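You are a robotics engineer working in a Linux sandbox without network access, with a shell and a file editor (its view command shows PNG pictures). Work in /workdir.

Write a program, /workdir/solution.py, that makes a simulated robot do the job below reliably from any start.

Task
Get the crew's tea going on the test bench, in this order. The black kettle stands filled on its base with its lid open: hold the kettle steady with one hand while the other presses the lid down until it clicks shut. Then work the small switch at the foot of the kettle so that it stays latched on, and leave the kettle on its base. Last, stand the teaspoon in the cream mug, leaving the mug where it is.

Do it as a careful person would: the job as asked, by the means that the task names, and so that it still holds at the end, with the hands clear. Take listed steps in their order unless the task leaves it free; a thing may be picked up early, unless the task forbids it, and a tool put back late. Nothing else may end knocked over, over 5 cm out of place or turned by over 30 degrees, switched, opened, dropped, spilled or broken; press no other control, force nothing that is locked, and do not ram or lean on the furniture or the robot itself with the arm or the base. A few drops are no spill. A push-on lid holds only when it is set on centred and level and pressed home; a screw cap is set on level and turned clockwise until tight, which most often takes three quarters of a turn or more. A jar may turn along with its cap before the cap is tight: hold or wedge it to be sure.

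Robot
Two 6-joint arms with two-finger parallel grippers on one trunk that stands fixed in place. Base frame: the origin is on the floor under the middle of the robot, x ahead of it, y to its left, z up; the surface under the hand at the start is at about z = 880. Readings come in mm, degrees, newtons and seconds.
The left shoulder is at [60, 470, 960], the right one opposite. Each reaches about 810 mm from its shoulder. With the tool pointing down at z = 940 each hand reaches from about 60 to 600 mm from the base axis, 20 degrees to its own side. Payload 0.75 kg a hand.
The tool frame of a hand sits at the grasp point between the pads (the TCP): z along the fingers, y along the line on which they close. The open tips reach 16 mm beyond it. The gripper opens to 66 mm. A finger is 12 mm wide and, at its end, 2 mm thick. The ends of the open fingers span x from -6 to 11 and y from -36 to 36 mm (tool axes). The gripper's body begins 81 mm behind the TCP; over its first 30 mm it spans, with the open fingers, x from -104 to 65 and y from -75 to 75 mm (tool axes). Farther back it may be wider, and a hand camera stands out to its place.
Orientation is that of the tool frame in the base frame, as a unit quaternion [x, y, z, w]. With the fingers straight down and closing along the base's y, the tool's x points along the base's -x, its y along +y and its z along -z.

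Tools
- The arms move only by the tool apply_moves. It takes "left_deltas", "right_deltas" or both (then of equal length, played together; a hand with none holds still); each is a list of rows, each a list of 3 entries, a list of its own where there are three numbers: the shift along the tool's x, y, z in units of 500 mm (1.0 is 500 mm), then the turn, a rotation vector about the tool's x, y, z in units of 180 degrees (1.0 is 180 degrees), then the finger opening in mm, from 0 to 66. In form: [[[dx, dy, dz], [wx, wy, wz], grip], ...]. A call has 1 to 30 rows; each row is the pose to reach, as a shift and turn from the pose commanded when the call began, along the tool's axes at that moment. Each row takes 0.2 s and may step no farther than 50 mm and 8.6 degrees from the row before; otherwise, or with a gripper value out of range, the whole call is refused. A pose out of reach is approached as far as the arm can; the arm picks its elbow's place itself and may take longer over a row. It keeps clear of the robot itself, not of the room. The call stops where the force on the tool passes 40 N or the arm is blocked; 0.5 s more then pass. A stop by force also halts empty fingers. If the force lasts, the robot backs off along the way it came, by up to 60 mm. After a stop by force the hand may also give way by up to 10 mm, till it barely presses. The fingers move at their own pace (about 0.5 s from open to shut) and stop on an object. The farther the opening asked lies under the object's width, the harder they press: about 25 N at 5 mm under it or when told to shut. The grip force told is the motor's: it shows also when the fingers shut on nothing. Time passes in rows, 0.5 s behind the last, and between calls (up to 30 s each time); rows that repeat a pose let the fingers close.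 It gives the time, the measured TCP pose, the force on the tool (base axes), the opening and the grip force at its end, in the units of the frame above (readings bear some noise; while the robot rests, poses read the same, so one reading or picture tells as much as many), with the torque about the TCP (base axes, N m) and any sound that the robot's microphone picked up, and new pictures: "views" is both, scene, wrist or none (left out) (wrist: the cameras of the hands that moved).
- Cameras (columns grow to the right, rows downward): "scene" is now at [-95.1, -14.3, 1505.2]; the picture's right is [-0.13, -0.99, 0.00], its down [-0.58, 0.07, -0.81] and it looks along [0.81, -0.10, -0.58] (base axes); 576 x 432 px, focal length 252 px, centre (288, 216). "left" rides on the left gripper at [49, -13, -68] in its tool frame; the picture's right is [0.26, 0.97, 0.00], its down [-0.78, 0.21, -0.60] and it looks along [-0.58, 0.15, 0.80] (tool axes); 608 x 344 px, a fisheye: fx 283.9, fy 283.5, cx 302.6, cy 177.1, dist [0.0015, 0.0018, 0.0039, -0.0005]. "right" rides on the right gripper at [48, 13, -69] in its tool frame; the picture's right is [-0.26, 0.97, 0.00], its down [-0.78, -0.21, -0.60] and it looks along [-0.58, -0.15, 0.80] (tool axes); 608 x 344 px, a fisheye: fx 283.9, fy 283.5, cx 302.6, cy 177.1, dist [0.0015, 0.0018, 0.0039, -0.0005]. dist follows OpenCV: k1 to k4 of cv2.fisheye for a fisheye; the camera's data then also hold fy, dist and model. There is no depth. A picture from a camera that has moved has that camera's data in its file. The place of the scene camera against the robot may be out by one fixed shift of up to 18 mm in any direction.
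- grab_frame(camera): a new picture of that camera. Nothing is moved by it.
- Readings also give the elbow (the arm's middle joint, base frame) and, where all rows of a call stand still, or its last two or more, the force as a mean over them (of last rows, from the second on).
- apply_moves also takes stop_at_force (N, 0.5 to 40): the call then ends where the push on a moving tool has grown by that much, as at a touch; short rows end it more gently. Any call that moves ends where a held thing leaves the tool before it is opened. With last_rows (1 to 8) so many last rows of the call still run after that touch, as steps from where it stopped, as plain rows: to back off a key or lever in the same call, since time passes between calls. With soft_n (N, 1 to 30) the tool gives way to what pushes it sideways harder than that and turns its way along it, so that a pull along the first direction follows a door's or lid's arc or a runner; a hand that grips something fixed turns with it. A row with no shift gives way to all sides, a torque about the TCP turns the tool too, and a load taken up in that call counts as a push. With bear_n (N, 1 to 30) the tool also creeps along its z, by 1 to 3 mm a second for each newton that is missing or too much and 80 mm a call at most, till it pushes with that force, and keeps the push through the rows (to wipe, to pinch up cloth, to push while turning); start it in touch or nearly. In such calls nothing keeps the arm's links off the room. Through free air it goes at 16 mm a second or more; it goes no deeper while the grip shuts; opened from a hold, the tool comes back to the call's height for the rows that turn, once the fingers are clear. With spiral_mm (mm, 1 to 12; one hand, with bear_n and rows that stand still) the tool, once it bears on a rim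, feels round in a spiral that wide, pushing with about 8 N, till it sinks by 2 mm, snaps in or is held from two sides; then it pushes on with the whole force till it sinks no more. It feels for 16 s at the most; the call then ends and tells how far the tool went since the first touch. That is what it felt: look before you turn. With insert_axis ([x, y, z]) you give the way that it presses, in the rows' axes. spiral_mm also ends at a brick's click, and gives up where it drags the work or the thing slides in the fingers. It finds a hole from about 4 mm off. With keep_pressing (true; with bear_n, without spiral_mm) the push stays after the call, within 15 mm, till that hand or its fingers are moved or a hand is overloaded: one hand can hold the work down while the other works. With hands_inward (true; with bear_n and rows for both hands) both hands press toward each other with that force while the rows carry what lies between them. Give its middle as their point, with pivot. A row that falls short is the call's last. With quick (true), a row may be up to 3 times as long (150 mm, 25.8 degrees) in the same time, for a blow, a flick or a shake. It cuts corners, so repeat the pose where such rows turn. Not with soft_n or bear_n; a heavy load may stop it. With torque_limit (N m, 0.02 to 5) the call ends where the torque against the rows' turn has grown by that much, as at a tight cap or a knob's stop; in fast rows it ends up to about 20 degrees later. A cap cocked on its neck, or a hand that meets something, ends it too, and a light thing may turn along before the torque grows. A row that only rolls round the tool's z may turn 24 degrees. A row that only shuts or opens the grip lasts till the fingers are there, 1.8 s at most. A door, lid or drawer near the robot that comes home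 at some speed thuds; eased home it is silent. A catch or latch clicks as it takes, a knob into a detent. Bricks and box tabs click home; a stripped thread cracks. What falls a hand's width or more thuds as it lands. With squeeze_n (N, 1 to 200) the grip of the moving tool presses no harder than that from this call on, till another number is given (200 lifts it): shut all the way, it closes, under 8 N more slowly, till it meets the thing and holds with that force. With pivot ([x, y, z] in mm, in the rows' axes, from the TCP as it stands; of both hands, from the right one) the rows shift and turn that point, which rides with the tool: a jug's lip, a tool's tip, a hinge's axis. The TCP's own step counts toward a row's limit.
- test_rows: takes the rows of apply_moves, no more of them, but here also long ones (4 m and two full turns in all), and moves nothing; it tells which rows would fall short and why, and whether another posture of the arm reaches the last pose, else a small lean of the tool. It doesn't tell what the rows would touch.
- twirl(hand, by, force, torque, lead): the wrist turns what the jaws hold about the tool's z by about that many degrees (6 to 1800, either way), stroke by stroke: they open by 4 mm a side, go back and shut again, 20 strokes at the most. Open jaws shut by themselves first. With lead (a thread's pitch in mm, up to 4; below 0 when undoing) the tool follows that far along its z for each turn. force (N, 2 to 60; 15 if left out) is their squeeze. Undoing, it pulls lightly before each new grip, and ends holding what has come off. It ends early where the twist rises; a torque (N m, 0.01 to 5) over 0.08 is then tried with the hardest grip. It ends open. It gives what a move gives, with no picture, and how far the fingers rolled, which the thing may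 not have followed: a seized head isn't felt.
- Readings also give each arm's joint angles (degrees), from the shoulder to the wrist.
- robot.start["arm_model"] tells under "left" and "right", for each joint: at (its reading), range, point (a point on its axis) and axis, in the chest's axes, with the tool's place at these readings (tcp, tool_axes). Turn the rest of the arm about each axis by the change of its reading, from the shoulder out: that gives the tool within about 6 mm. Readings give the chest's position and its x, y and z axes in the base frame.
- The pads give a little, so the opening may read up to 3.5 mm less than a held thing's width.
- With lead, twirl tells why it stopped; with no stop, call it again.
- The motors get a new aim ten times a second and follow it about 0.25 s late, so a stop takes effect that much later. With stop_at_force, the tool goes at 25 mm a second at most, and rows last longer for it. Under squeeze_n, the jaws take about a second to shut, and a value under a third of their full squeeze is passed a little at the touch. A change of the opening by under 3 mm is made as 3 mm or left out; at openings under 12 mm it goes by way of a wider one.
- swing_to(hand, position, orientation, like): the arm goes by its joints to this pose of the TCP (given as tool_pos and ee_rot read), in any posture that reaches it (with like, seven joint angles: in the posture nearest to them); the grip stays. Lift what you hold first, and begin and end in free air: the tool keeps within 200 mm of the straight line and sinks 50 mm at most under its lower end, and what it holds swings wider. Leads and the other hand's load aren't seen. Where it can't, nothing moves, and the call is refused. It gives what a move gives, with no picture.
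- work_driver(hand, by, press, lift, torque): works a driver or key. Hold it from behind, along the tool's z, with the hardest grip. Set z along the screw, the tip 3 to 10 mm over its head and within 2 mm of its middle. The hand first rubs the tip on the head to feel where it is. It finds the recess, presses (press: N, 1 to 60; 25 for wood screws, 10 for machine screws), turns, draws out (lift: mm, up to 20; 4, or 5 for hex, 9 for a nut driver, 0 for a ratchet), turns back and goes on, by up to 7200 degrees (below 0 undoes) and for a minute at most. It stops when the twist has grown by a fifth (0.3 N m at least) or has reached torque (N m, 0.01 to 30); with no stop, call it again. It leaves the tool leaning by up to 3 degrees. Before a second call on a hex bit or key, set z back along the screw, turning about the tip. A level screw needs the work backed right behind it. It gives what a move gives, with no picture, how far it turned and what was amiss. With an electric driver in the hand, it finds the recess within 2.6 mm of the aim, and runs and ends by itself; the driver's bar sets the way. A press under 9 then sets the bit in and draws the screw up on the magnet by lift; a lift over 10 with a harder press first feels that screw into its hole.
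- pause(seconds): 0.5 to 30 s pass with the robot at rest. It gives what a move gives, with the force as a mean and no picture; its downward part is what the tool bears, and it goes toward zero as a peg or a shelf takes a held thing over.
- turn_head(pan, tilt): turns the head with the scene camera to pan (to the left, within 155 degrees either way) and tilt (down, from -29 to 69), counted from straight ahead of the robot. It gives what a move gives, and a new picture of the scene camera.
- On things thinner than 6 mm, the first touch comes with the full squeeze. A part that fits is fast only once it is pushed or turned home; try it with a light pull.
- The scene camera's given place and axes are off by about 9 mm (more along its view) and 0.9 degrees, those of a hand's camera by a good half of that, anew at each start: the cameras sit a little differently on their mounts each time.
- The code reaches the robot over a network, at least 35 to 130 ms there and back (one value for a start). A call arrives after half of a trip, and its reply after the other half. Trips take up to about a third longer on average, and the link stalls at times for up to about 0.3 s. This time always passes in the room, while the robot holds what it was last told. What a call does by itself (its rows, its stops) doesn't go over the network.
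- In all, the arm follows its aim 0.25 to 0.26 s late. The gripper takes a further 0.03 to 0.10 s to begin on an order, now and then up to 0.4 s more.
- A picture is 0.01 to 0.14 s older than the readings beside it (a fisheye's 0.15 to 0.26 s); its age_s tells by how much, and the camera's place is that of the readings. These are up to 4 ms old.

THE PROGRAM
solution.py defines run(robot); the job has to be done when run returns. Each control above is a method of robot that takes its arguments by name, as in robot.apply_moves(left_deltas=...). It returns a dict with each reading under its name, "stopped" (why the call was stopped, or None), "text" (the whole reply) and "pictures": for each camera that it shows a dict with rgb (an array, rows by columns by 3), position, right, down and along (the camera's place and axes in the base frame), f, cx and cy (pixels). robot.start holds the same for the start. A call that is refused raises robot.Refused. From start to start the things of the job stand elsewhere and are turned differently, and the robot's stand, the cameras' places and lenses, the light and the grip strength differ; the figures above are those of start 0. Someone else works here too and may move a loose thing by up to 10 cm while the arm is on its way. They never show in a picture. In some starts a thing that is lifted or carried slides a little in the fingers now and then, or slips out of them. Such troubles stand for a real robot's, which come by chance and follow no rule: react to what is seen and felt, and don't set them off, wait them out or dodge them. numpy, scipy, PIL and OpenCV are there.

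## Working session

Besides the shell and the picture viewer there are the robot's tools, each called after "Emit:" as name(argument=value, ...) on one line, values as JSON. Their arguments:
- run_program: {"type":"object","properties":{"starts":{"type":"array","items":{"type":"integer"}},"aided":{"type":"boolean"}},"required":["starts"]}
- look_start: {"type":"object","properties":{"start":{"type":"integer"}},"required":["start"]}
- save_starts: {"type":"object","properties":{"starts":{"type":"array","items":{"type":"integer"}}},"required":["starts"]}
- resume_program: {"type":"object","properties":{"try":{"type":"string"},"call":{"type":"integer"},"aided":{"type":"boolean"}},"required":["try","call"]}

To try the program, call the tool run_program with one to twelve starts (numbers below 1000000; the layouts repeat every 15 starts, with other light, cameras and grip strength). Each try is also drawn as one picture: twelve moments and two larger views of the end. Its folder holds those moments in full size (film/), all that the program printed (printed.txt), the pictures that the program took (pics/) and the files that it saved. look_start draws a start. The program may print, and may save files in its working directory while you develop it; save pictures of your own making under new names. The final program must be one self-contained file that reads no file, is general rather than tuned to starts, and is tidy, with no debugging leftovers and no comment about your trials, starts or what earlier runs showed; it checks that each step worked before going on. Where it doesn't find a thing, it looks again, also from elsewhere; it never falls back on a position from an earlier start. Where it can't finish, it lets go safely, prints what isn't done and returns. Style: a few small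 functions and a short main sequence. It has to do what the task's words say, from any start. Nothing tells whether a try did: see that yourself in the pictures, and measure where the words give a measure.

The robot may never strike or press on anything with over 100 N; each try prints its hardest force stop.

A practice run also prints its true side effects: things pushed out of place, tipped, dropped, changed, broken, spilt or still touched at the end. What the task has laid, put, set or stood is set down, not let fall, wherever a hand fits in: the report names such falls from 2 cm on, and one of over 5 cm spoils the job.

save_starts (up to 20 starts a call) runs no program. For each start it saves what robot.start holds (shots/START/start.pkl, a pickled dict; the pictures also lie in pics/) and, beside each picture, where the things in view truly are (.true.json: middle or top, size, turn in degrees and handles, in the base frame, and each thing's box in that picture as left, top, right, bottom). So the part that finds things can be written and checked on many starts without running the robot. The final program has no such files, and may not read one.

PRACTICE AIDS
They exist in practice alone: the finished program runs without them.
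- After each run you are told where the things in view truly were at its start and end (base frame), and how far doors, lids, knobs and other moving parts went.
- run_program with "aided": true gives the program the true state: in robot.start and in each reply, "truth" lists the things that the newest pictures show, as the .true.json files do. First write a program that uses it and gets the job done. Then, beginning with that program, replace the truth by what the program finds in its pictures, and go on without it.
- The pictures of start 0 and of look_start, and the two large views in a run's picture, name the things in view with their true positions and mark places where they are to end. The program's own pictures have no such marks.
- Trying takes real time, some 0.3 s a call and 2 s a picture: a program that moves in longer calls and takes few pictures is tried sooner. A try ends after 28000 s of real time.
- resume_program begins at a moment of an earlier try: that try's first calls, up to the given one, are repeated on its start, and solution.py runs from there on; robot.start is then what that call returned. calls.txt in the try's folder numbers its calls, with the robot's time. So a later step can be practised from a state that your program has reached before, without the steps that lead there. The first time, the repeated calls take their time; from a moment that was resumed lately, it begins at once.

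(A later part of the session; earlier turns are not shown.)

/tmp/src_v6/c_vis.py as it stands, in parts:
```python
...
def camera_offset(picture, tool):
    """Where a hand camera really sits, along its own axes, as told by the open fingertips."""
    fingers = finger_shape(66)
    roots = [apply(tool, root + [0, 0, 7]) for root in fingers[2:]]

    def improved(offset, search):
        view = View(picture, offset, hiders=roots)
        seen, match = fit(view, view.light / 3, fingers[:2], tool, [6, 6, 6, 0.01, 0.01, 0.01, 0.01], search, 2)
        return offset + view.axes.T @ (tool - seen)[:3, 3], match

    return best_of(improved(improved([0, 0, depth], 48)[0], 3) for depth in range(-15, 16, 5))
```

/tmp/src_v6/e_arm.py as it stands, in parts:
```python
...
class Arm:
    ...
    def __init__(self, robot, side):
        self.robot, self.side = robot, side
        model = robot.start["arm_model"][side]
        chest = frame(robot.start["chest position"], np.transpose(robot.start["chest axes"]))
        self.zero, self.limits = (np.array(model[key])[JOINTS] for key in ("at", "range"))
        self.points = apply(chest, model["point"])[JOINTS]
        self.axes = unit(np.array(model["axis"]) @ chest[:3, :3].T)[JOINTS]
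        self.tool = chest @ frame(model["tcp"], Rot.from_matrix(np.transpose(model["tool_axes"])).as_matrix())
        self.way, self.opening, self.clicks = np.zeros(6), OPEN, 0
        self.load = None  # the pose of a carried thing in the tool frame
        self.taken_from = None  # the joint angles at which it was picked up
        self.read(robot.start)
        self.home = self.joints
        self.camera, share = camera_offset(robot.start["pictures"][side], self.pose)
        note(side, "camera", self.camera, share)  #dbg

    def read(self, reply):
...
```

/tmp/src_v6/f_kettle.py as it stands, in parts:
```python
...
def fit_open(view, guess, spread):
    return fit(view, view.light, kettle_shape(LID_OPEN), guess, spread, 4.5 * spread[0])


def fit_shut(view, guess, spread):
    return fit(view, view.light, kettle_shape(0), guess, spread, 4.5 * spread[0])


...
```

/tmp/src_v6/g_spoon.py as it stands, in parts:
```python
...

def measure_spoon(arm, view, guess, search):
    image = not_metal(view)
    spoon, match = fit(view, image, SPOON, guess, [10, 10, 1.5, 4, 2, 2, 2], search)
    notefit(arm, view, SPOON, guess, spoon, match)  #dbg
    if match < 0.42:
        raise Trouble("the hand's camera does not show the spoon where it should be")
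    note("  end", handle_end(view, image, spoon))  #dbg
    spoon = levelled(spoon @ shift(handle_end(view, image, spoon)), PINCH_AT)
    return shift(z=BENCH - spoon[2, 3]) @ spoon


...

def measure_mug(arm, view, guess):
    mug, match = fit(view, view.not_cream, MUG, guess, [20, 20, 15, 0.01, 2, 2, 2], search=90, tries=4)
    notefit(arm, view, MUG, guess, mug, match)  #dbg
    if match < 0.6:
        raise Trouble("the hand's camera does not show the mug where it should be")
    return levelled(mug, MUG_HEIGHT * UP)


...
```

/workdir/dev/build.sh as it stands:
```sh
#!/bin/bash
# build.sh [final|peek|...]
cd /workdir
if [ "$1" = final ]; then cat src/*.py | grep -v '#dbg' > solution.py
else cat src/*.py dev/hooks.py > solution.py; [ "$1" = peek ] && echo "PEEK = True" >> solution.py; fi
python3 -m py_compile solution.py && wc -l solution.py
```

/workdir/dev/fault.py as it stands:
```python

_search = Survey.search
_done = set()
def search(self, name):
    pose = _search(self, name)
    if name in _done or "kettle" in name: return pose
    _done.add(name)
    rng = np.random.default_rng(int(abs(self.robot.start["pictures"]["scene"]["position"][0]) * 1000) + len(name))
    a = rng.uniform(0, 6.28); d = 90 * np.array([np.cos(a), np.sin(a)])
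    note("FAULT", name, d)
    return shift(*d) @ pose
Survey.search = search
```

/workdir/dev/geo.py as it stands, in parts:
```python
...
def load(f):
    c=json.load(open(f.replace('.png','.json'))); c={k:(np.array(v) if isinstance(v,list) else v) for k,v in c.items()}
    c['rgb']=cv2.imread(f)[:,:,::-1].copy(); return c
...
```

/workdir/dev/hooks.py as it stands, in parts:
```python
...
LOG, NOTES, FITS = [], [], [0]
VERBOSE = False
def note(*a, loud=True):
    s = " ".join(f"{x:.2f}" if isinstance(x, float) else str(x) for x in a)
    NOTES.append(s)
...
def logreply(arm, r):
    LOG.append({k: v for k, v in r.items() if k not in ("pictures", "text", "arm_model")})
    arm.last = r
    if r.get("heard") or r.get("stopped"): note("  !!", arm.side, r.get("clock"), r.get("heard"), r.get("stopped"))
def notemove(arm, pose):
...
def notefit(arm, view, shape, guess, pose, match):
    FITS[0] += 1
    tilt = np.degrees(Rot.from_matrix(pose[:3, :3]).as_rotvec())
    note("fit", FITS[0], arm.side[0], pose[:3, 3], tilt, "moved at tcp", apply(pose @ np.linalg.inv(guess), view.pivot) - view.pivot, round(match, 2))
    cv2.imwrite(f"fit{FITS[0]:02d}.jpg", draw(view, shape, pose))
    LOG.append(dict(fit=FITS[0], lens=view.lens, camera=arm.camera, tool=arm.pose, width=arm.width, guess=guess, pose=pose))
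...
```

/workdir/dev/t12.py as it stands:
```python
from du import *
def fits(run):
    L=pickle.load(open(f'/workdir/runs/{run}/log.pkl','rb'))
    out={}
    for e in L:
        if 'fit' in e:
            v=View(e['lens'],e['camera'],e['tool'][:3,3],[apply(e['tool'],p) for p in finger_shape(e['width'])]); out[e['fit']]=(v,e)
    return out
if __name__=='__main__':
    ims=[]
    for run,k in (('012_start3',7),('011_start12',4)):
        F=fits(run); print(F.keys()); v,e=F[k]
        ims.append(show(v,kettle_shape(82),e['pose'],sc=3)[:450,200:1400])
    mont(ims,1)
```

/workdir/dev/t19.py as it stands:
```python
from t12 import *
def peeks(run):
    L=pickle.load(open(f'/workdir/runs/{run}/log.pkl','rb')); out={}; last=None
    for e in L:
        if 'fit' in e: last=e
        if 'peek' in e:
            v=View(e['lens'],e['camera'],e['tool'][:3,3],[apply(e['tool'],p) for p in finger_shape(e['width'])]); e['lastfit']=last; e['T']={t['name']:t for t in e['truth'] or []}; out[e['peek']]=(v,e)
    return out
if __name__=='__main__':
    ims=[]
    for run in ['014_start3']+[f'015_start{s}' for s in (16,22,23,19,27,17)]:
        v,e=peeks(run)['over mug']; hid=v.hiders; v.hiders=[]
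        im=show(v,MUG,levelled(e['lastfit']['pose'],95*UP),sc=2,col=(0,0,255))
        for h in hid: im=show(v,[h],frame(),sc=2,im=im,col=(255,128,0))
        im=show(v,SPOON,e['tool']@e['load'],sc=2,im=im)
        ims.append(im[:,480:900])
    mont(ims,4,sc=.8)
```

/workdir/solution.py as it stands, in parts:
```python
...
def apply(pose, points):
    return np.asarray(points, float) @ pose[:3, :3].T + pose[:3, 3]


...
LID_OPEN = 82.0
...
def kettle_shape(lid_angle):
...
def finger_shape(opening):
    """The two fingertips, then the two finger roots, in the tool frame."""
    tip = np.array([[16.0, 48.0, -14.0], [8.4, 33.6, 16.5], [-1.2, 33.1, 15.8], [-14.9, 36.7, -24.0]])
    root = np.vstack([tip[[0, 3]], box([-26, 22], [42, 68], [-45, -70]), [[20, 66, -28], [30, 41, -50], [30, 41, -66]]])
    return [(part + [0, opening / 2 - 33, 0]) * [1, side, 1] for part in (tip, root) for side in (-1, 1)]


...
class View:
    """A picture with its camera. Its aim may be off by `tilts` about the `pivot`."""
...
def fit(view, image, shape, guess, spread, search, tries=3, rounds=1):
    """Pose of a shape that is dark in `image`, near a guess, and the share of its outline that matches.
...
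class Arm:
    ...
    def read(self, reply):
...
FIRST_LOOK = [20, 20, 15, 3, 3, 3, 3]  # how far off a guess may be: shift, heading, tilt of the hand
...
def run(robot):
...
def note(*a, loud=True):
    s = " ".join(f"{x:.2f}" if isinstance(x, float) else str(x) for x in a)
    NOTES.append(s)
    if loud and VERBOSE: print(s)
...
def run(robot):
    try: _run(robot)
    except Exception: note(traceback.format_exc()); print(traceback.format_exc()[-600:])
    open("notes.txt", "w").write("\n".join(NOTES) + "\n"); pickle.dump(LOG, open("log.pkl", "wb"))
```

```bash
cd /workdir; ls runs | tail -14; cat dev/rep.py; grep -n "^fit\|RELOOK" runs/033_start123/notes.txt
```

```text
032_start117
032_start118
032_start119
032_start127
033_start120
033_start121
033_start122
033_start123
033_start124
033_start125
033_start126
033_start128
033_start131
033_start134
from t19 import *
# one line per run: troubles, timing, errors
for run in sys.argv[1:]:
    N=open(f'/workdir/runs/{run}/notes.txt').read().split('\n')
    clicks=[l.split()[2] for l in N if '!!' in l and 'click' in l]
    end=[l for l in N if l.startswith('   mv')][-1].split()[3]
    g=lambda k:[' '.join(l.split()[1:]) for l in N if l.startswith(k)]
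    o=[run,'clicks',*clicks,'end',end,'lamp',*g('lamp'),'slant',*g('slant'),'load',*g('load'),'below',*g('below'),'shows',*g('shows'),'minfit',min(float(l.split()[-1]) for l in N if l.startswith('fit'))]
    o+=['rough',*[l.split()[1] for l in N if l.startswith('  rough')],'spoon',*[l.split()[-1] for l in N if l.startswith('survey spoon')]]
    try:
        P=peeks(run)
        for tag in ('over mug','in mug'):
            e=P[tag][1]; t=e['T']['teaspoon']; a,ti=np.radians([t['yaw'],t['tilt']])
            o+=[tag,(np.array(t['centre'])+70*np.array([np.cos(a)*np.cos(ti),np.sin(a)*np.cos(ti),-np.sin(ti)])-mugc(e['T']['mug'])).round().astype(int)]
        o+=['w',P['lifted'][1]['width'],P['in mug'][1]['width']]
    except Exception as x: pass
    print(*o)
    for l in N:
        if l.startswith(('TROUBLE','AGAIN','Traceback')) or ('!!' in l and not l.endswith('click None')): print('     ',l[:200])
6:fit 1 r [519.4  50.7 863.9] [-1.6  0.1 -0.7] moved at tcp [-31.6   8.9  -9.6] 0.99
8:fit 2 r [518.1  48.1 866.5] [-1.9 -0.3 -0.2] moved at tcp [-1.2 -1.6  3.4] 0.97
12:fit 3 l [516.7  47.4 875.9] [-1.   0.4 -0. ] moved at tcp [ 1.7 -1.7  7.1] 0.82
15:fit 4 l [513.9  47.5 875.9] [-0.9  1.4  0.1] moved at tcp [ 2.5 -0.6  1.5] 0.75
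17:fit 5 l [511.4  44.8 874.4] [-1.8  1.4  1.8] moved at tcp [-0.4  0.5 -0.4] 0.90
34:fit 6 r [534.   55.7 863.3] [0.7 1.2 2.6] moved at tcp [ -8.   -4.4 -14.2] 0.66
36:fit 7 r [518.3  57.  879.3] [-0.3 -1.6  0.9] moved at tcp [-22.9   6.6  11.3] 0.99
37:RELOOK
39:fit 8 r [521.7  57.2 881.6] [-0.1 -3.1  0.9] moved at tcp [ 1.1 -0.2 -1.4] 1.00
65:fit 9 r [ 390.9 -209.4  882.1] [ -1.3  -0.8 -65.5] moved at tcp [0.6 6.8 0.5] 0.89
68:fit 10 r [ 388.6 -207.7  882.6] [ -2.   -1.9 -65.1] moved at tcp [-2.8  3.7  1. ] 0.88
71:fit 11 r [ 387.2 -205.6  882.4] [ -2.4  -1.9 -64.3] moved at tcp [-1.9  3.7  1.1] 0.87
79:fit 12 r [ 538.5 -317.5  874.8] [-0.1  1.   0.7] moved at tcp [-45.5   4.9  -3.9] 1.00
81:fit 13 r [ 537.2 -316.9  871.7] [ 0.2 -0.2  0.8] moved at tcp [-3.8 -0.2 -3.6] 0.90
87:fit 14 r [ 534.2 -311.3  870.3] [-0.3  0.8  0.8] moved at tcp [-0.1  6.7 -0.9] 0.89
```

View /workdir/runs/033_start123/fit06.jpg

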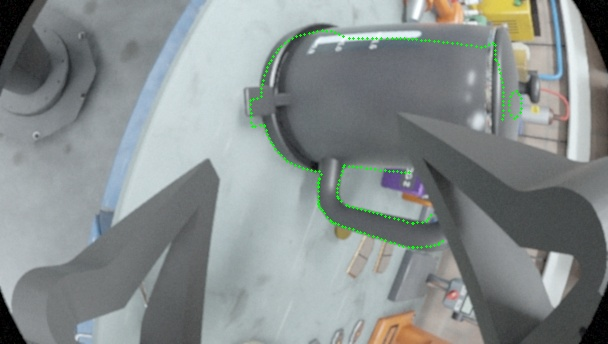

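```bash
cd /workdir/dev; cat t19.py | head -40; cat > t60.py <<'EOF'
import sys, glob, pickle, time
sys.path.insert(0,'/workdir')
from solution import *
from multiprocessing import Pool
def job(run):
    L=pickle.load(open(f'{run}/log.pkl','rb'))
    out=[]
    N=[l for l in open(f'{run}/notes.txt') if l.startswith('fit')]
    F=[e for e in L if 'fit' in e]
    # right-hand kettle fits
    seenleft=False
    for e,l in zip(F,N):
        if l.split()[2]=='l': seenleft=True; continue
        if abs(e['pose'][2,3]-880)>60: continue
        k=e['fit']
        shape=kettle_shape(0 if seenleft else LID_OPEN)
        if not (k==1 or (seenleft and F[k-2] is not None and N[k-2].split()[2]=='l')): continue
        v=View(e['lens'],e['camera'],e['tool'][:3,3],[apply(e['tool'],p) for p in finger_shape(e['width'])])
        r=[]
        for rounds in (1,3):
            t=time.time(); p,m=fit(v,v.light,shape,e['guess'],FIRST_LOOK,90,rounds=rounds); r.append((p,m,time.time()-t))
        d=np.linalg.norm(apply(r[0][0]@np.linalg.inv(r[1][0]),v.pivot)-v.pivot)
        out.append(f"{run[-12:]} fit{k} m {r[0][1]:.2f} {r[1][1]:.2f} d {d:.1f} t {r[0][2]:.1f} {r[1][2]:.1f}")
    return out
if __name__=='__main__':
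    with Pool(4) as p:
        for o in p.map(job,sorted(glob.glob('/workdir/runs/03[23]_start*'))): print(*o,sep='\n')
EOF
OMP_NUM_THREADS=1 python3 t60.py
```

```text
from t12 import *
def peeks(run):
    L=pickle.load(open(f'/workdir/runs/{run}/log.pkl','rb')); out={}; last=None
    for e in L:
        if 'fit' in e: last=e
        if 'peek' in e:
            v=View(e['lens'],e['camera'],e['tool'][:3,3],[apply(e['tool'],p) for p in finger_shape(e['width'])]); e['lastfit']=last; e['T']={t['name']:t for t in e['truth'] or []}; out[e['peek']]=(v,e)
    return out
if __name__=='__main__':
    ims=[]
    for run in ['014_start3']+[f'015_start{s}' for s in (16,22,23,19,27,17)]:
        v,e=peeks(run)['over mug']; hid=v.hiders; v.hiders=[]
        im=show(v,MUG,levelled(e['lastfit']['pose'],95*UP),sc=2,col=(0,0,255))
        for h in hid: im=show(v,[h],frame(),sc=2,im=im,col=(255,128,0))
        im=show(v,SPOON,e['tool']@e['load'],sc=2,im=im)
        ims.append(im[:,480:900])
    mont(ims,4,sc=.8)
032_start113 fit1 m 0.99 0.99 d 0.7 t 0.6 1.9
032_start113 fit6 m 0.90 0.90 d 0.0 t 0.6 2.0
032_start114 fit1 m 0.99 1.00 d 0.3 t 0.7 1.9
032_start114 fit6 m 1.00 1.00 d 0.2 t 0.6 2.0
032_start115 fit1 m 0.99 1.00 d 0.4 t 0.7 1.9
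032_start115 fit6 m 0.99 0.99 d 0.0 t 0.6 1.9
032_start116 fit1 m 0.99 0.99 d 0.1 t 0.6 1.9
032_start116 fit6 m 0.81 0.83 d 3.8 t 0.6 1.7
032_start117 fit1 m 1.00 1.00 d 0.7 t 0.7 1.9
032_start117 fit6 m 0.94 0.94 d 0.7 t 0.6 1.9
032_start118 fit1 m 1.00 1.00 d 0.0 t 0.6 1.8
032_start118 fit6 m 0.96 0.98 d 14.9 t 0.6 1.9
032_start119 fit1 m 0.99 0.99 d 0.1 t 0.7 1.7
032_start119 fit6 m 0.81 0.81 d 0.8 t 0.5 1.8
032_start127 fit1 m 0.99 0.99 d 0.0 t 0.6 2.0
032_start127 fit6 m 0.97 0.99 d 10.7 t 0.6 1.9
033_start120 fit1 m 0.98 0.98 d 0.0 t 0.6 1.8
033_start120 fit6 m 0.93 0.93 d 0.0 t 0.5 1.8
033_start121 fit1 m 0.98 0.98 d 0.0 t 0.6 1.9
033_start121 fit6 m 0.96 0.97 d 0.1 t 0.6 1.8
033_start122 fit1 m 1.00 1.00 d 0.2 t 0.6 2.0
033_start122 fit6 m 0.98 0.98 d 0.2 t 0.6 1.9
033_start123 fit1 m 0.99 0.99 d 0.3 t 0.6 1.7
033_start123 fit6 m 0.66 0.95 d 30.2 t 0.6 1.9
033_start124 fit1 m 0.98 0.98 d 0.5 t 0.6 1.9
033_start124 fit6 m 0.97 0.97 d 0.4 t 0.6 1.9
033_start125 fit1 m 0.98 0.98 d 0.3 t 0.5 1.9
033_start125 fit6 m 0.94 0.94 d 0.0 t 0.6 1.9
033_start126 fit1 m 0.99 0.99 d 0.4 t 0.6 1.8
033_start126 fit6 m 0.95 0.98 d 0.6 t 0.6 1.9
033_start128 fit1 m 0.98 0.98 d 0.1 t 0.6 1.8
033_start128 fit6 m 0.86 0.99 d 21.4 t 0.7 1.8
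033_start131 fit1 m 0.99 0.99 d 0.0 t 0.6 0.8
033_start131 fit6 m 0.98 0.98 d 0.0 t 0.3 0.8
033_start134 fit1 m 1.00 1.00 d 0.5 t 0.3 0.8
033_start134 fit6 m 0.96 0.98 d 0.2 t 0.3 0.9
```

```bash
cd /workdir; python3 - <<'EOF'
p='src/f_kettle.py'
s=open(p).read()
s=s.replace("kettle_shape(LID_OPEN), guess, spread, 4.5 * spread[0])\n","kettle_shape(LID_OPEN), guess, spread, 4.5 * spread[0], rounds=3)\n")
s=s.replace("kettle_shape(0), guess, spread, 4.5 * spread[0])\n","kettle_shape(0), guess, spread, 4.5 * spread[0], rounds=3)\n")
open(p,'w').write(s)
EOF
grep -n "rounds" src/f_kettle.py; dev/build.sh; cat dev/fault.py >> solution.py
```

```text
9:    return fit(view, view.light, kettle_shape(LID_OPEN), guess, spread, 4.5 * spread[0], rounds=3)
13:    return fit(view, view.light, kettle_shape(0), guess, spread, 4.5 * spread[0], rounds=3)
19:    return fit(view, image, kettle_shape(LID_OPEN), guess, spread, 4.5 * spread[0], tries=2, rounds=5)
1073 solution.py
```

Emit:
run_program(starts=[17,21,26,29], aided=true)

```text
start 17: the program ran to its end; ended at 160 s after 88 calls; force stops 0; side effects: none; picture: runs/034_start17/film.png
truly, at the start (base frame, mm): kettle middle [470.0, 69.0, 994.0], turned -90.0 degrees; kettle lid middle [471.0, 47.0, 1152.0], turned to 81.7 degrees (shut 0.0, open 82.0); kettle switch middle [373.0, 45.0, 918.0], turned to 0.0 degrees (shut 0.0, open 14.0); teaspoon middle [356.0, -170.0, 887.0], turned -34.0 degrees; mug middle [504.0, -247.0, 927.0], turned 19.0 degrees; heat gun middle [649.0, 414.0, 908.0], turned -90.0 degrees
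truly, at the end (base frame, mm): kettle middle [472.0, 66.0, 994.0], turned -90.0 degrees; kettle lid middle [473.0, 94.0, 1095.0], turned to -0.0 degrees (shut 0.0, open 82.0); kettle switch middle [377.0, 43.0, 909.0], turned to 14.0 degrees (shut 0.0, open 14.0); teaspoon middle [488.0, -228.0, 953.0], turned -89.0 degrees; mug middle [504.0, -247.0, 927.0], turned 19.0 degrees; chain link middle [664.0, -431.0, 890.0], turned to 0.0 degrees (shut -50.0, open 50.0); chain link middle [667.0, -415.0, 890.0], turned to -0.0 degrees (shut -50.0, open 50.0); chain offcut middle [672.0, -392.0, 890.0], turned -101.0 degrees; fairing fastener middle [640.0, -264.0, 886.0], turned -62.0 degrees; chain link middle [735.0, -369.0, 890.0], turned to 0.0 degrees (shut -50.0, open 50.0); fairing fastener middle [700.0, -252.0, 886.0], turned -76.0 degrees; chain offcut middle [739.0, -392.0, 890.0], turned -81.0 degrees; sample cup middle [740.0, -530.0, 903.0], turned -90.0 degrees; brake fluid bottle middle [710.0, -630.0, 954.0], turned -90.0 degrees; fairing fastener middle [760.0, -240.0, 886.0], turned -90.0 degrees; heat gun trigger middle [628.0, 444.0, 907.0], slid to -0.0 (shut 0.0, open 4.0)
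truly, parts that move: kettle lid turns from 0 (shut) to 82 (open) degrees: 81.7 at the start, -0 to 81.9 on the way, -0 at the end; kettle switch turns from 0 (shut) to 14 (open) degrees: 0 at the start, 0 to 14 on the way, 14 at the end; chain link turns from -50 (shut) to 50 (open) degrees: -0 at the start, -0 to -0 on the way, 0 at the end; gauge power switch turns from 0 (shut) to 90 (open) degrees: 0 at the start, 0 to 0 on the way, 0 at the end; chain breaker handle turns from 0 (shut) to 1080 (open) degrees: 0 at the start, 0 to 0 on the way, 0 at the end; chain link turns from -50 (shut) to 50 (open) degrees: -0 at the start, -0 to -0 on the way, -0 at the end; chain link turns from -50 (shut) to 50 (open) degrees: 0 at the start, 0 to 0 on the way, 0 at the end; chain link turns from -50 (shut) to 50 (open) degrees: 0 at the start, 0 to 0 on the way, 0 at the end
the hand's camera does not show the mug where it should be
The lid is shut, the kettle was switched on and the spoon stands in the mug.

start 21: the program ran to its end; ended at 166 s after 85 calls; force stops 0; side effects: none; picture: runs/034_start21/film.png
truly, at the start (base frame, mm): kettle middle [420.0, 119.0, 994.0], turned -90.0 degrees; kettle lid middle [421.0, 97.0, 1152.0], turned to 81.7 degrees (shut 0.0, open 82.0); kettle switch middle [323.0, 95.0, 918.0], turned to 0.0 degrees (shut 0.0, open 14.0); teaspoon middle [273.0, -15.0, 887.0], turned 89.0 degrees; mug middle [413.0, -130.0, 927.0], turned 90.0 degrees; heat gun middle [599.0, 464.0, 908.0], turned -90.0 degrees; lid middle [660.0, -580.0, 1023.0], turned -90.0 degrees; chain link middle [614.0, -381.0, 890.0], turned to 0.0 degrees (shut -50.0, open 50.0); workshop rag middle [550.0, -690.0, 883.0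], its own corners [[470.0, -629.0, 881.0], [470.0, -635.0, 883.0], [473.0, -635.0, 884.0], [477.0, -630.0, 886.0]], 27% lying open; chain link middle [617.0, -365.0, 890.0], turned to -0.0 degrees (shut -50.0, open 50.0); brake fluid bottle middle [660.0, -580.0, 954.0], turned -90.0 degrees; tool battery pack middle [630.0, 340.0, 911.0], turned -86.0 degrees; kettle base middle [420.0, 150.0, 891.0], turned -90.0 degrees; chain offcut middle [622.0, -342.0, 890.0], turned -101.0 degrees; chain link middle [626.0, -319.0, 890.0], turned to -0.0 degrees (shut -50.0, open 50.0)
truly, at the end (base frame, mm): kettle middle [420.0, 120.0, 994.0], turned -90.0 degrees; kettle lid middle [421.0, 148.0, 1095.0], turned to -0.0 degrees (shut 0.0, open 82.0); kettle switch middle [325.0, 96.0, 909.0], turned to 14.0 degrees (shut 0.0, open 14.0); teaspoon middle [402.0, -123.0, 954.0], turned -66.0 degrees; mug middle [413.0, -130.0, 927.0], turned 90.0 degrees; fairing fastener middle [590.0, -214.0, 886.0], turned -62.0 degrees; fairing fastener middle [650.0, -202.0, 886.0], turned -76.0 degrees; chain link middle [685.0, -319.0, 890.0], turned to 0.0 degrees (shut -50.0, open 50.0); chain offcut middle [689.0, -342.0, 890.0], turned -81.0 degrees; fairing fastener middle [710.0, -190.0, 886.0], turned -90.0 degrees; used brake pad middle [621.0, -30.0, 883.0], turned -102.0 degrees; ride height shim middle [545.0, 10.0, 883.0], turned -90.0 degrees; heat gun trigger middle [578.0, 494.0, 907.0], slid to -0.0 (shut 0.0, open 4.0); heat gun middle [599.0, 464.0, 908.0], turned -90.0 degrees; brake fluid bottle middle [660.0, -580.0, 954.0], turned -90.0 degrees; brake pad middle [701.0, -20.0, 884.0], turned -85.0 degrees
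truly, parts that move: kettle lid turns from 0 (shut) to 82 (open) degrees: 81.7 at the start, -0 to 81.8 on the way, -0 at the end; kettle switch turns from 0 (shut) to 14 (open) degrees: 0 at the start, 0 to 14 on the way, 14 at the end; chain link turns from -50 (shut) to 50 (open) degrees: 0 at the start, 0 to 0 on the way, 0 at the end; chain link turns from -50 (shut) to 50 (open) degrees: -0 at the start, -0 to -0 on the way, -0 at the end; chain link turns from -50 (shut) to 50 (open) degrees: -0 at the start, -0 to -0 on the way, -0 at the end; chain link turns from -50 (shut) to 50 (open) degrees: -0 at the start, -0 to -0 on the way, 0 at the end; heat gun trigger slides from 0 (shut) to 4 (open) mm: -0 at the start, -0 to -0 on the way, -0 at the end; gauge power switch turns from 0 (shut) to 90 (open) degrees: 0 at the start, 0 to 0 on the way, 0 at the end
the hand's camera does not show the spoon
The lid is shut, the kettle was switched on and the spoon stands in the mug.

start 26: the program ran to its end; ended at 165 s after 84 calls; force stops 0; side effects: none; picture: runs/034_start26/film.png
truly, at the start (base frame, mm): kettle middle [470.0, 69.0, 994.0], turned -90.0 degrees; kettle lid middle [471.0, 47.0, 1152.0], turned to 81.7 degrees (shut 0.0, open 82.0); kettle switch middle [373.0, 45.0, 918.0], turned to 0.0 degrees (shut 0.0, open 14.0); teaspoon middle [360.0, -71.0, 887.0], turned 2.0 degrees; mug middle [500.0, -240.0, 927.0], turned -44.0 degrees; heat gun middle [649.0, 414.0, 908.0], turned -90.0 degrees
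truly, at the end (base frame, mm): kettle middle [469.0, 71.0, 994.0], turned -90.0 degrees; kettle lid middle [470.0, 99.0, 1095.0], turned to -0.0 degrees (shut 0.0, open 82.0); kettle switch middle [374.0, 49.0, 909.0], turned to 14.0 degrees (shut 0.0, open 14.0); teaspoon middle [497.0, -210.0, 950.0], turned -110.0 degrees; mug middle [500.0, -240.0, 927.0], turned -44.0 degrees; fairing fastener middle [640.0, -264.0, 886.0], turned -62.0 degrees; chain offcut middle [672.0, -392.0, 890.0], turned -101.0 degrees; chain link middle [664.0, -431.0, 890.0], turned to 0.0 degrees (shut -50.0, open 50.0); chain link middle [676.0, -369.0, 890.0], turned to -0.0 degrees (shut -50.0, open 50.0); fairing fastener middle [700.0, -252.0, 886.0], turned -76.0 degrees; chain link middle [735.0, -369.0, 890.0], turned to 0.0 degrees (shut -50.0, open 50.0); chain offcut middle [739.0, -392.0, 890.0], turned -81.0 degrees; chain link middle [745.0, -431.0, 890.0], turned to -0.0 degrees (shut -50.0, open 50.0); sample cup middle [740.0, -530.0, 903.0], turned -90.0 degrees; fairing fastener middle [760.0, -240.0, 886.0], turned -90.0 degrees; brake fluid bottle middle [710.0, -630.0, 954.0], turned -90.0 degrees
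truly, parts that move: kettle lid turns from 0 (shut) to 82 (open) degrees: 81.7 at the start, -0 to 82 on the way, -0 at the end; kettle switch turns from 0 (shut) to 14 (open) degrees: 0 at the start, 0 to 14 on the way, 14 at the end; chain link turns from -50 (shut) to 50 (open) degrees: -0 at the start, -0 to -0 on the way, -0 at the end; gauge power switch turns from 0 (shut) to 90 (open) degrees: 0 at the start, 0 to 0 on the way, 0 at the end; heat gun trigger slides from 0 (shut) to 4 (open) mm: -0 at the start, -0 to -0 on the way, -0 at the end; chain link turns from -50 (shut) to 50 (open) degrees: -0 at the start, -0 to -0 on the way, -0 at the end; chain link turns from -50 (shut) to 50 (open) degrees: 0 at the start, 0 to 0 on the way, 0 at the end; chain link turns from -50 (shut) to 50 (open) degrees: 0 at the start, 0 to 0 on the way, 0 at the end
the hand's camera does not show the mug where it should be
The lid is shut, the kettle was switched on and the spoon stands in the mug.

start 29: the program ran to its end; ended at 168 s after 88 calls; force stops 0; side effects: none; picture: runs/034_start29/film.png
truly, at the start (base frame, mm): kettle middle [370.0, 69.0, 994.0], turned -90.0 degrees; kettle lid middle [371.0, 47.0, 1152.0], turned to 81.7 degrees (shut 0.0, open 82.0); kettle switch middle [273.0, 45.0, 918.0], turned to 0.0 degrees (shut 0.0, open 14.0); teaspoon middle [386.0, -124.0, 887.0], turned 92.0 degrees; mug middle [365.0, -278.0, 927.0], turned 69.0 degrees; heat gun trigger middle [528.0, 444.0, 907.0], slid to -0.0 (shut 0.0, open 4.0); heat gun middle [549.0, 414.0, 908.0], turned -90.0 degrees; lid middle [610.0, -630.0, 1023.0], turned -90.0 degrees; chain link middle [564.0, -431.0, 890.0], turned to 0.0 degrees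 (shut -50.0, open 50.0); chain link middle [567.0, -415.0, 890.0], turned to -0.0 degrees (shut -50.0, open 50.0); chain offcut middle [572.0, -392.0, 890.0], turned -101.0 degrees; chain link middle [576.0, -369.0, 890.0], turned to -0.0 degrees (shut -50.0, open 50.0); piston middle [510.0, 700.0, 902.0], turned -90.0 degrees; brake fluid bottle middle [610.0, -630.0, 954.0], turned -90.0 degrees; tool battery pack middle [580.0, 290.0, 911.0], turned -86.0 degrees; fairing fastener middle [540.0, -264.0, 886.0], turned -62.0 degrees
truly, at the end (base frame, mm): kettle middle [371.0, 68.0, 994.0], turned -91.0 degrees; kettle lid middle [372.0, 96.0, 1095.0], turned to -0.0 degrees (shut 0.0, open 82.0); kettle switch middle [275.0, 47.0, 909.0], turned to 14.0 degrees (shut 0.0, open 14.0); teaspoon middle [363.0, -271.0, 950.0], turned -99.0 degrees; mug middle [371.0, -275.0, 927.0], turned 68.0 degrees; chain link middle [564.0, -431.0, 890.0], turned to 0.0 degrees (shut -50.0, open 50.0); chain offcut middle [572.0, -392.0, 890.0], turned -101.0 degrees; chain link middle [576.0, -369.0, 890.0], turned to -0.0 degrees (shut -50.0, open 50.0); fairing fastener middle [540.0, -264.0, 886.0], turned -62.0 degrees; heat gun middle [549.0, 414.0, 908.0], turned -90.0 degrees; lid middle [610.0, -630.0, 1023.0], turned -90.0 degrees; brake fluid bottle middle [610.0, -630.0, 954.0], turned -90.0 degrees; chain link middle [635.0, -369.0, 890.0], turned to 0.0 degrees (shut -50.0, open 50.0); sample cup middle [640.0, -530.0, 903.0], turned -90.0 degrees; workshop rag middle [500.0, -740.0, 883.0], its own corners [[420.0, -679.0, 881.0], [420.0, -685.0, 883.0], [423.0, -685.0, 884.0], [427.0, -680.0, 886.0]], 27% lying open; fairing fastener middle [600.0, -252.0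, 886.0], turned -76.0 degrees
truly, parts that move: kettle lid turns from 0 (shut) to 82 (open) degrees: 81.7 at the start, -0 to 82 on the way, -0 at the end; kettle switch turns from 0 (shut) to 14 (open) degrees: 0 at the start, 0 to 14 on the way, 14 at the end; heat gun trigger slides from 0 (shut) to 4 (open) mm: -0 at the start, -0 to -0 on the way, -0 at the end; chain link turns from -50 (shut) to 50 (open) degrees: 0 at the start, 0 to 0 on the way, 0 at the end; chain link turns from -50 (shut) to 50 (open) degrees: -0 at the start, -0 to -0 on the way, -0 at the end; chain link turns from -50 (shut) to 50 (open) degrees: -0 at the start, -0 to -0 on the way, -0 at the end; chain link turns from -50 (shut) to 50 (open) degrees: -0 at the start, -0 to -0 on the way, -0 at the end; chain link turns from -50 (shut) to 50 (open) degrees: 0 at the start, 0 to 0 on the way, 0 at the end
the hand's camera does not show the mug where it should be
The lid is shut, the kettle was switched on and the spoon stands in the mug.
```

```bash
cd /workdir; (cd dev; python3 rep.py 034_start17 034_start21 034_start26 034_start29); dev/build.sh; echo "Survey.HEAD_WAYS = []" >> solution.py
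```

```text
034_start17 clicks 51.90 96.50 end 159.70 lamp 0.02 0.51 slant 10 load 0.75 -1 below 463 0.81 shows 0.50 minfit 0.15 rough 0.72 0.65 spoon 0.74
      AGAIN moved 72.70 5.14
      TROUBLE the hand's camera does not show the mug where it should be
034_start21 clicks 50.40 94.00 end 166.20 lamp 0.02 0.49 slant 10 load 0.71 -4 below 484 0.88 shows 0.97 minfit 0.76 rough 0.22 0.58 spoon 0.73 0.72
      TROUBLE the hand's camera does not show the spoon
034_start26 clicks 50.20 96.40 end 164.90 lamp 0.02 0.57 slant 10 load 0.61 -3 below 322 0.54 shows 0.66 minfit 0.13 rough 0.64 0.78 spoon 0.75
      AGAIN moved 89.71 1.10
      TROUBLE the hand's camera does not show the mug where it should be
034_start29 clicks 49.80 95.70 end 168.40 lamp 0.02 0.49 slant 10 load 0.72 0 below 368 0.64 shows 0.55 minfit 0.46 rough 0.73 0.78 spoon 0.60
      AGAIN moved 86.72 2.72
      TROUBLE the hand's camera does not show the mug where it should be
1073 solution.py
```

Emit:
run_program(starts=[18,25], aided=true)

```text
start 18: the program ran to its end; ended at 160 s after 86 calls; force stops 0; side effects: none; picture: runs/035_start18/film.png
truly, at the start (base frame, mm): kettle middle [520.0, 19.0, 994.0], turned -90.0 degrees; kettle lid middle [521.0, -3.0, 1152.0], turned to 81.7 degrees (shut 0.0, open 82.0); kettle switch middle [423.0, -5.0, 918.0], turned to 0.0 degrees (shut 0.0, open 14.0); teaspoon middle [386.0, -207.0, 887.0], turned -64.0 degrees; mug middle [547.0, -329.0, 927.0], turned -82.0 degrees
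truly, at the end (base frame, mm): kettle middle [521.0, 19.0, 994.0], turned -89.0 degrees; kettle lid middle [521.0, 47.0, 1095.0], turned to -0.0 degrees (shut 0.0, open 82.0); kettle switch middle [426.0, -7.0, 909.0], turned to 14.0 degrees (shut 0.0, open 14.0); teaspoon middle [549.0, -292.0, 950.0], turned -108.0 degrees; mug middle [547.0, -329.0, 927.0], turned -82.0 degrees; chain link middle [714.0, -481.0, 890.0], turned to 0.0 degrees (shut -50.0, open 50.0); fairing fastener middle [690.0, -314.0, 886.0], turned -62.0 degrees; lid middle [760.0, -680.0, 1023.0], turned -90.0 degrees; fairing fastener middle [750.0, -302.0, 886.0], turned -76.0 degrees; sample cup middle [790.0, -580.0, 903.0], turned -90.0 degrees; brake fluid bottle middle [760.0, -680.0, 954.0], turned -90.0 degrees; fairing fastener middle [810.0, -290.0, 886.0], turned -90.0 degrees; workshop rag middle [650.0, -790.0, 883.0], its own corners [[570.0, -729.0, 881.0], [570.0, -735.0, 883.0], [573.0, -735.0, 884.0], [577.0, -730.0, 886.0]], 27% lying open; spacers drawer middle [587.0, -620.0, 709.0], slid to 0.0 (shut 0.0, open 426.0); chain breaker handle middle [940.0, -500.0, 1052.0], turned to 0.0 degrees (shut 0.0, open 1080.0); used brake pad middle [721.0, -130.0, 883.0], turned -102.0 degrees
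truly, parts that move: kettle lid turns from 0 (shut) to 82 (open) degrees: 81.7 at the start, -0 to 81.8 on the way, -0 at the end; kettle switch turns from 0 (shut) to 14 (open) degrees: 0 at the start, 0 to 14 on the way, 14 at the end; chain link turns from -50 (shut) to 50 (open) degrees: -0 at the start, -0 to -0 on the way, -0 at the end; gauge power switch turns from 0 (shut) to 90 (open) degrees: 0 at the start, 0 to 0 on the way, 0 at the end; chain link turns from -50 (shut) to 50 (open) degrees: -0 at the start, -0 to -0 on the way, -0 at the end; chain link turns from -50 (shut) to 50 (open) degrees: -0 at the start, -0 to -0 on the way, 0 at the end; chain link turns from -50 (shut) to 50 (open) degrees: 0 at the start, 0 to 0 on the way, 0 at the end; chain link turns from -50 (shut) to 50 (open) degrees: 0 at the start, 0 to 0 on the way, 0 at the end
The lid is shut, the kettle was switched on and the spoon stands in the mug.

start 25: the program ran to its end; ended at 159 s after 85 calls; force stops 0; side effects: none; picture: runs/035_start25/film.png
truly, at the start (base frame, mm): kettle middle [370.0, 69.0, 994.0], turned -90.0 degrees; kettle lid middle [371.0, 47.0, 1152.0], turned to 81.7 degrees (shut 0.0, open 82.0); kettle switch middle [273.0, 45.0, 918.0], turned to 0.0 degrees (shut 0.0, open 14.0); teaspoon middle [309.0, -88.0, 887.0], turned 1.0 degrees; mug middle [391.0, -272.0, 927.0], turned -77.0 degrees; heat gun trigger middle [528.0, 444.0, 907.0], slid to -0.0 (shut 0.0, open 4.0); heat gun middle [549.0, 414.0, 908.0], turned -90.0 degrees; lid middle [610.0, -630.0, 1023.0], turned -90.0 degrees; chain link middle [564.0, -431.0, 890.0], turned to 0.0 degrees (shut -50.0, open 50.0); chain link middle [567.0,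 -415.0, 890.0], turned to -0.0 degrees (shut -50.0, open 50.0); chain offcut middle [572.0, -392.0, 890.0], turned -101.0 degrees; chain link middle [576.0, -369.0, 890.0], turned to -0.0 degrees (shut -50.0, open 50.0); piston middle [510.0, 700.0, 902.0], turned -90.0 degrees; brake fluid bottle middle [610.0, -630.0, 954.0], turned -90.0 degrees; fairing fastener middle [540.0, -264.0, 886.0], turned -62.0 degrees; tool battery pack middle [580.0, 290.0, 911.0], turned -86.0 degrees
truly, at the end (base frame, mm): kettle middle [374.0, 70.0, 994.0], turned -91.0 degrees; kettle lid middle [375.0, 98.0, 1095.0], turned to -0.0 degrees (shut 0.0, open 82.0); kettle switch middle [278.0, 48.0, 909.0], turned to 14.0 degrees (shut 0.0, open 14.0); teaspoon middle [401.0, -234.0, 953.0], turned -115.0 degrees; mug middle [391.0, -272.0, 927.0], turned -77.0 degrees; heat gun trigger middle [528.0, 444.0, 907.0], slid to -0.0 (shut 0.0, open 4.0); fairing fastener middle [540.0, -264.0, 886.0], turned -62.0 degrees; heat gun middle [549.0, 414.0, 908.0], turned -90.0 degrees; chain offcut middle [572.0, -392.0, 890.0], turned -101.0 degrees; chain link middle [576.0, -369.0, 890.0], turned to -0.0 degrees (shut -50.0, open 50.0); chain link middle [564.0, -431.0, 890.0], turned to 0.0 degrees (shut -50.0, open 50.0); fairing fastener middle [600.0, -252.0, 886.0], turned -76.0 degrees; chain link middle [635.0, -369.0, 890.0], turned to 0.0 degrees (shut -50.0, open 50.0); chain offcut middle [639.0, -392.0, 890.0], turned -81.0 degrees; lid middle [610.0, -630.0, 1023.0], turned -90.0 degrees; chain link middle [642.0, -415.0, 890.0], turned to 0.0 degrees (shut -50.0, open 50.0)
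truly, parts that move: kettle lid turns from 0 (shut) to 82 (open) degrees: 81.7 at the start, -0 to 82 on the way, -0 at the end; kettle switch turns from 0 (shut) to 14 (open) degrees: 0 at the start, 0 to 14 on the way, 14 at the end; heat gun trigger slides from 0 (shut) to 4 (open) mm: -0 at the start, -0 to -0 on the way, -0 at the end; chain link turns from -50 (shut) to 50 (open) degrees: 0 at the start, 0 to 0 on the way, 0 at the end; chain link turns from -50 (shut) to 50 (open) degrees: -0 at the start, -0 to -0 on the way, -0 at the end; chain link turns from -50 (shut) to 50 (open) degrees: -0 at the start, -0 to -0 on the way, -0 at the end; chain link turns from -50 (shut) to 50 (open) degrees: 0 at the start, 0 to 0 on the way, 0 at the end; chain link turns from -50 (shut) to 50 (open) degrees: 0 at the start, 0 to 0 on the way, 0 at the end
The lid is shut, the kettle was switched on and the spoon stands in the mug.
```

```bash
cd /workdir; python3 - <<'EOF'
p='src/e_arm.py'
s=open(p).read()
s=s.replace('''        self.camera, share = camera_offset(robot.start["pictures"][side], self.pose)
        note(side, "camera", self.camera, share)  #dbg
''','''        self.camera = camera_offset(robot.start["pictures"][side], self.pose)
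        note(side, "camera", self.camera)  #dbg
''')
open(p,'w').write(s)
p='src/c_vis.py'
s=open(p).read()
s=s.replace("for depth in range(-15, 16, 5))\n","for depth in range(-15, 16, 5))[0]\n")
open(p,'w').write(s)
EOF
dev/build.sh final; python3 -m pyflakes solution.py 2>&1 | head; awk 'length>120{print FILENAME": "FNR}' solution.py; grep -n "note\b\|note(\|peek\|dbg\|open(\|pickle\|truth\|imwrite" solution.py; tail -c 300 solution.py | cat -A | tail -8
python3 - <<'EOF'
import ast,collections
src=open('/workdir/solution.py').read()
t=ast.parse(src)
loads=collections.Counter(n.id for n in ast.walk(t) if isinstance(n,ast.Name) and isinstance(n.ctx,ast.Load))
attrs=collections.Counter(n.attr for n in ast.walk(t) if isinstance(n,ast.Attribute) and isinstance(n.ctx,ast.Load))
for n in ast.walk(t):
    if isinstance(n,(ast.FunctionDef,ast.ClassDef)) and not loads[n.name] and not attrs[n.name]: print('unused def',n.name)
    if isinstance(n,ast.Attribute) and isinstance(n.ctx,ast.Store) and not attrs[n.attr]: print('unused attr',n.attr)
for n in t.body:
    if isinstance(n,ast.Assign):
        for x in ast.walk(n.targets[0]):
            if isinstance(x,ast.Name) and not loads[x.id]: print('unused global',x.id)
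for f in ast.walk(t):
    if isinstance(f,ast.FunctionDef):
        st={n.id for n in ast.walk(f) if isinstance(n,ast.Name) and isinstance(n.ctx,ast.Store)}|{a.arg for a in f.args.args}
        ld={n.id for n in ast.walk(f) if isinstance(n,ast.Name) and isinstance(n.ctx,ast.Load)}
        if st-ld-{'_'}: print(f.name,st-ld)
print(max((f.end_lineno-f.lineno+1,f.name) for f in ast.walk(t) if isinstance(f,ast.FunctionDef)))
EOF
grep -n "#" solution.py | grep -v "# -----"
```

```text
994 solution.py
python3.13: No module named pyflakes
572:def fit_open(view, guess, spread):
        if not attempt(survey, steps[name]):$
            attempt(survey, lambda: give_up(left, right))$
            print("Not done:", ", ".join(steps))$
            return$
        del steps[name]$
    print("The lid is shut, the kettle was switched on and the spoon stands in the mug.")$
$
$
unused def __init__
unused def __init__
unused def __init__
measure_spoon {'arm'}
measure_mug {'arm'}
(21, 'take_spoon')
95:# The kettle's frame is on the bench under its axis, with the handle toward -y.
108:# The spoon's frame is on the bench under its middle, with the bowl toward +x.
348:    off[..., 0] = np.maximum(off[..., 0], off[..., 0] / 2)  # what is darker may be a shadow
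414:JOINTS = [0, 1, 3, 4, 5, 6]  # the readings that belong to real joints
415:FRICTION = np.array([0.1, 0.8, 0.45, 0.15, 0.2, 0.15])  # degrees by which each joint trails its command
416:SAG = np.array([0.0, -0.9, -0.15, 0.0, 0.0, 0.0])  # degrees that make up for the arm's weight
417:RISE = np.array([0.0, -10.0, -4.0, 0.0, 14.0, 0.0])  # degrees that lift the hand
418:OPEN, EMPTY = 66.0, 0.7  # finger openings
439:        self.load = None  # the pose of a carried thing in the tool frame
440:        self.taken_from = None  # the joint angles at which it was picked up
567:FIRST_LOOK = [20, 20, 15, 3, 3, 3, 3]  # how far off a guess may be: shift, heading, tilt of the hand
630:    for least in (22, 22, 18):  # the knob is 24 wide: less is felt where the fingers hold only its rim
650:        if left.width > EMPTY:  # else the knob has slipped out, and the shut fingers press on it
670:    with suppress(NotFound):  # the kettle will soon boil, so what comes next is looked for now
690:PINCH_AT = np.array([-32.0, 0.0, 0.0])  # where the fingertips meet the bench, in the spoon's frame
692:FLAT = 4.0  # at a smaller opening the handle is held by its faces rather than its edges
945:        if arm.load is not None:  # else it may have slid into the mug, which is looked at below
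```

```bash
cd /workdir; python3 - <<'EOF'
import re
p='src/g_spoon.py'
s=open(p).read()
s=s.replace("measure_spoon(arm, ","measure_spoon(").replace("measure_mug(arm, ","measure_mug(").replace("notefit(arm, ","notefit(LASTARM[0], ")
open(p,'w').write(s)
p='dev/hooks.py'
s=open(p).read()
s=s.replace("VERBOSE = False\n","VERBOSE = False\nLASTARM = [None]\n").replace("    arm.last = r\n","    arm.last = r; LASTARM[0] = arm\n")
open(p,'w').write("\n\n"+s.lstrip("\n"))
p='src/z_main.py'
s=open(p).read()
open(p,'w').write(s.rstrip("\n")+"\n")
EOF
dev/build.sh final; grep -n "measure_spoon\|measure_mug" solution.py; tail -3 solution.py | cat -A; cp -r src /tmp/src_v7; md5sum solution.py
```

```text
992 solution.py
781:def measure_spoon(view, guess, search):
796:    return measure_spoon(view, rough, 12)
802:    spoon = measure_spoon(arm.look(), spoon, 36)
805:    pose = measure_spoon(arm.look(), spoon, 24) @ grasp
888:def measure_mug(view, guess):
925:    mug = measure_mug(look_past_spoon(arm), mug)
929:        before, mug = mug, measure_mug(view, mug)
952:    if not spoon_shows(view, measure_mug(view, mug)):
            return$
        del steps[name]$
    print("The lid is shut, the kettle was switched on and the spoon stands in the mug.")$
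ffa050cb6d0105e4177f5de6f2e62239  solution.py
```

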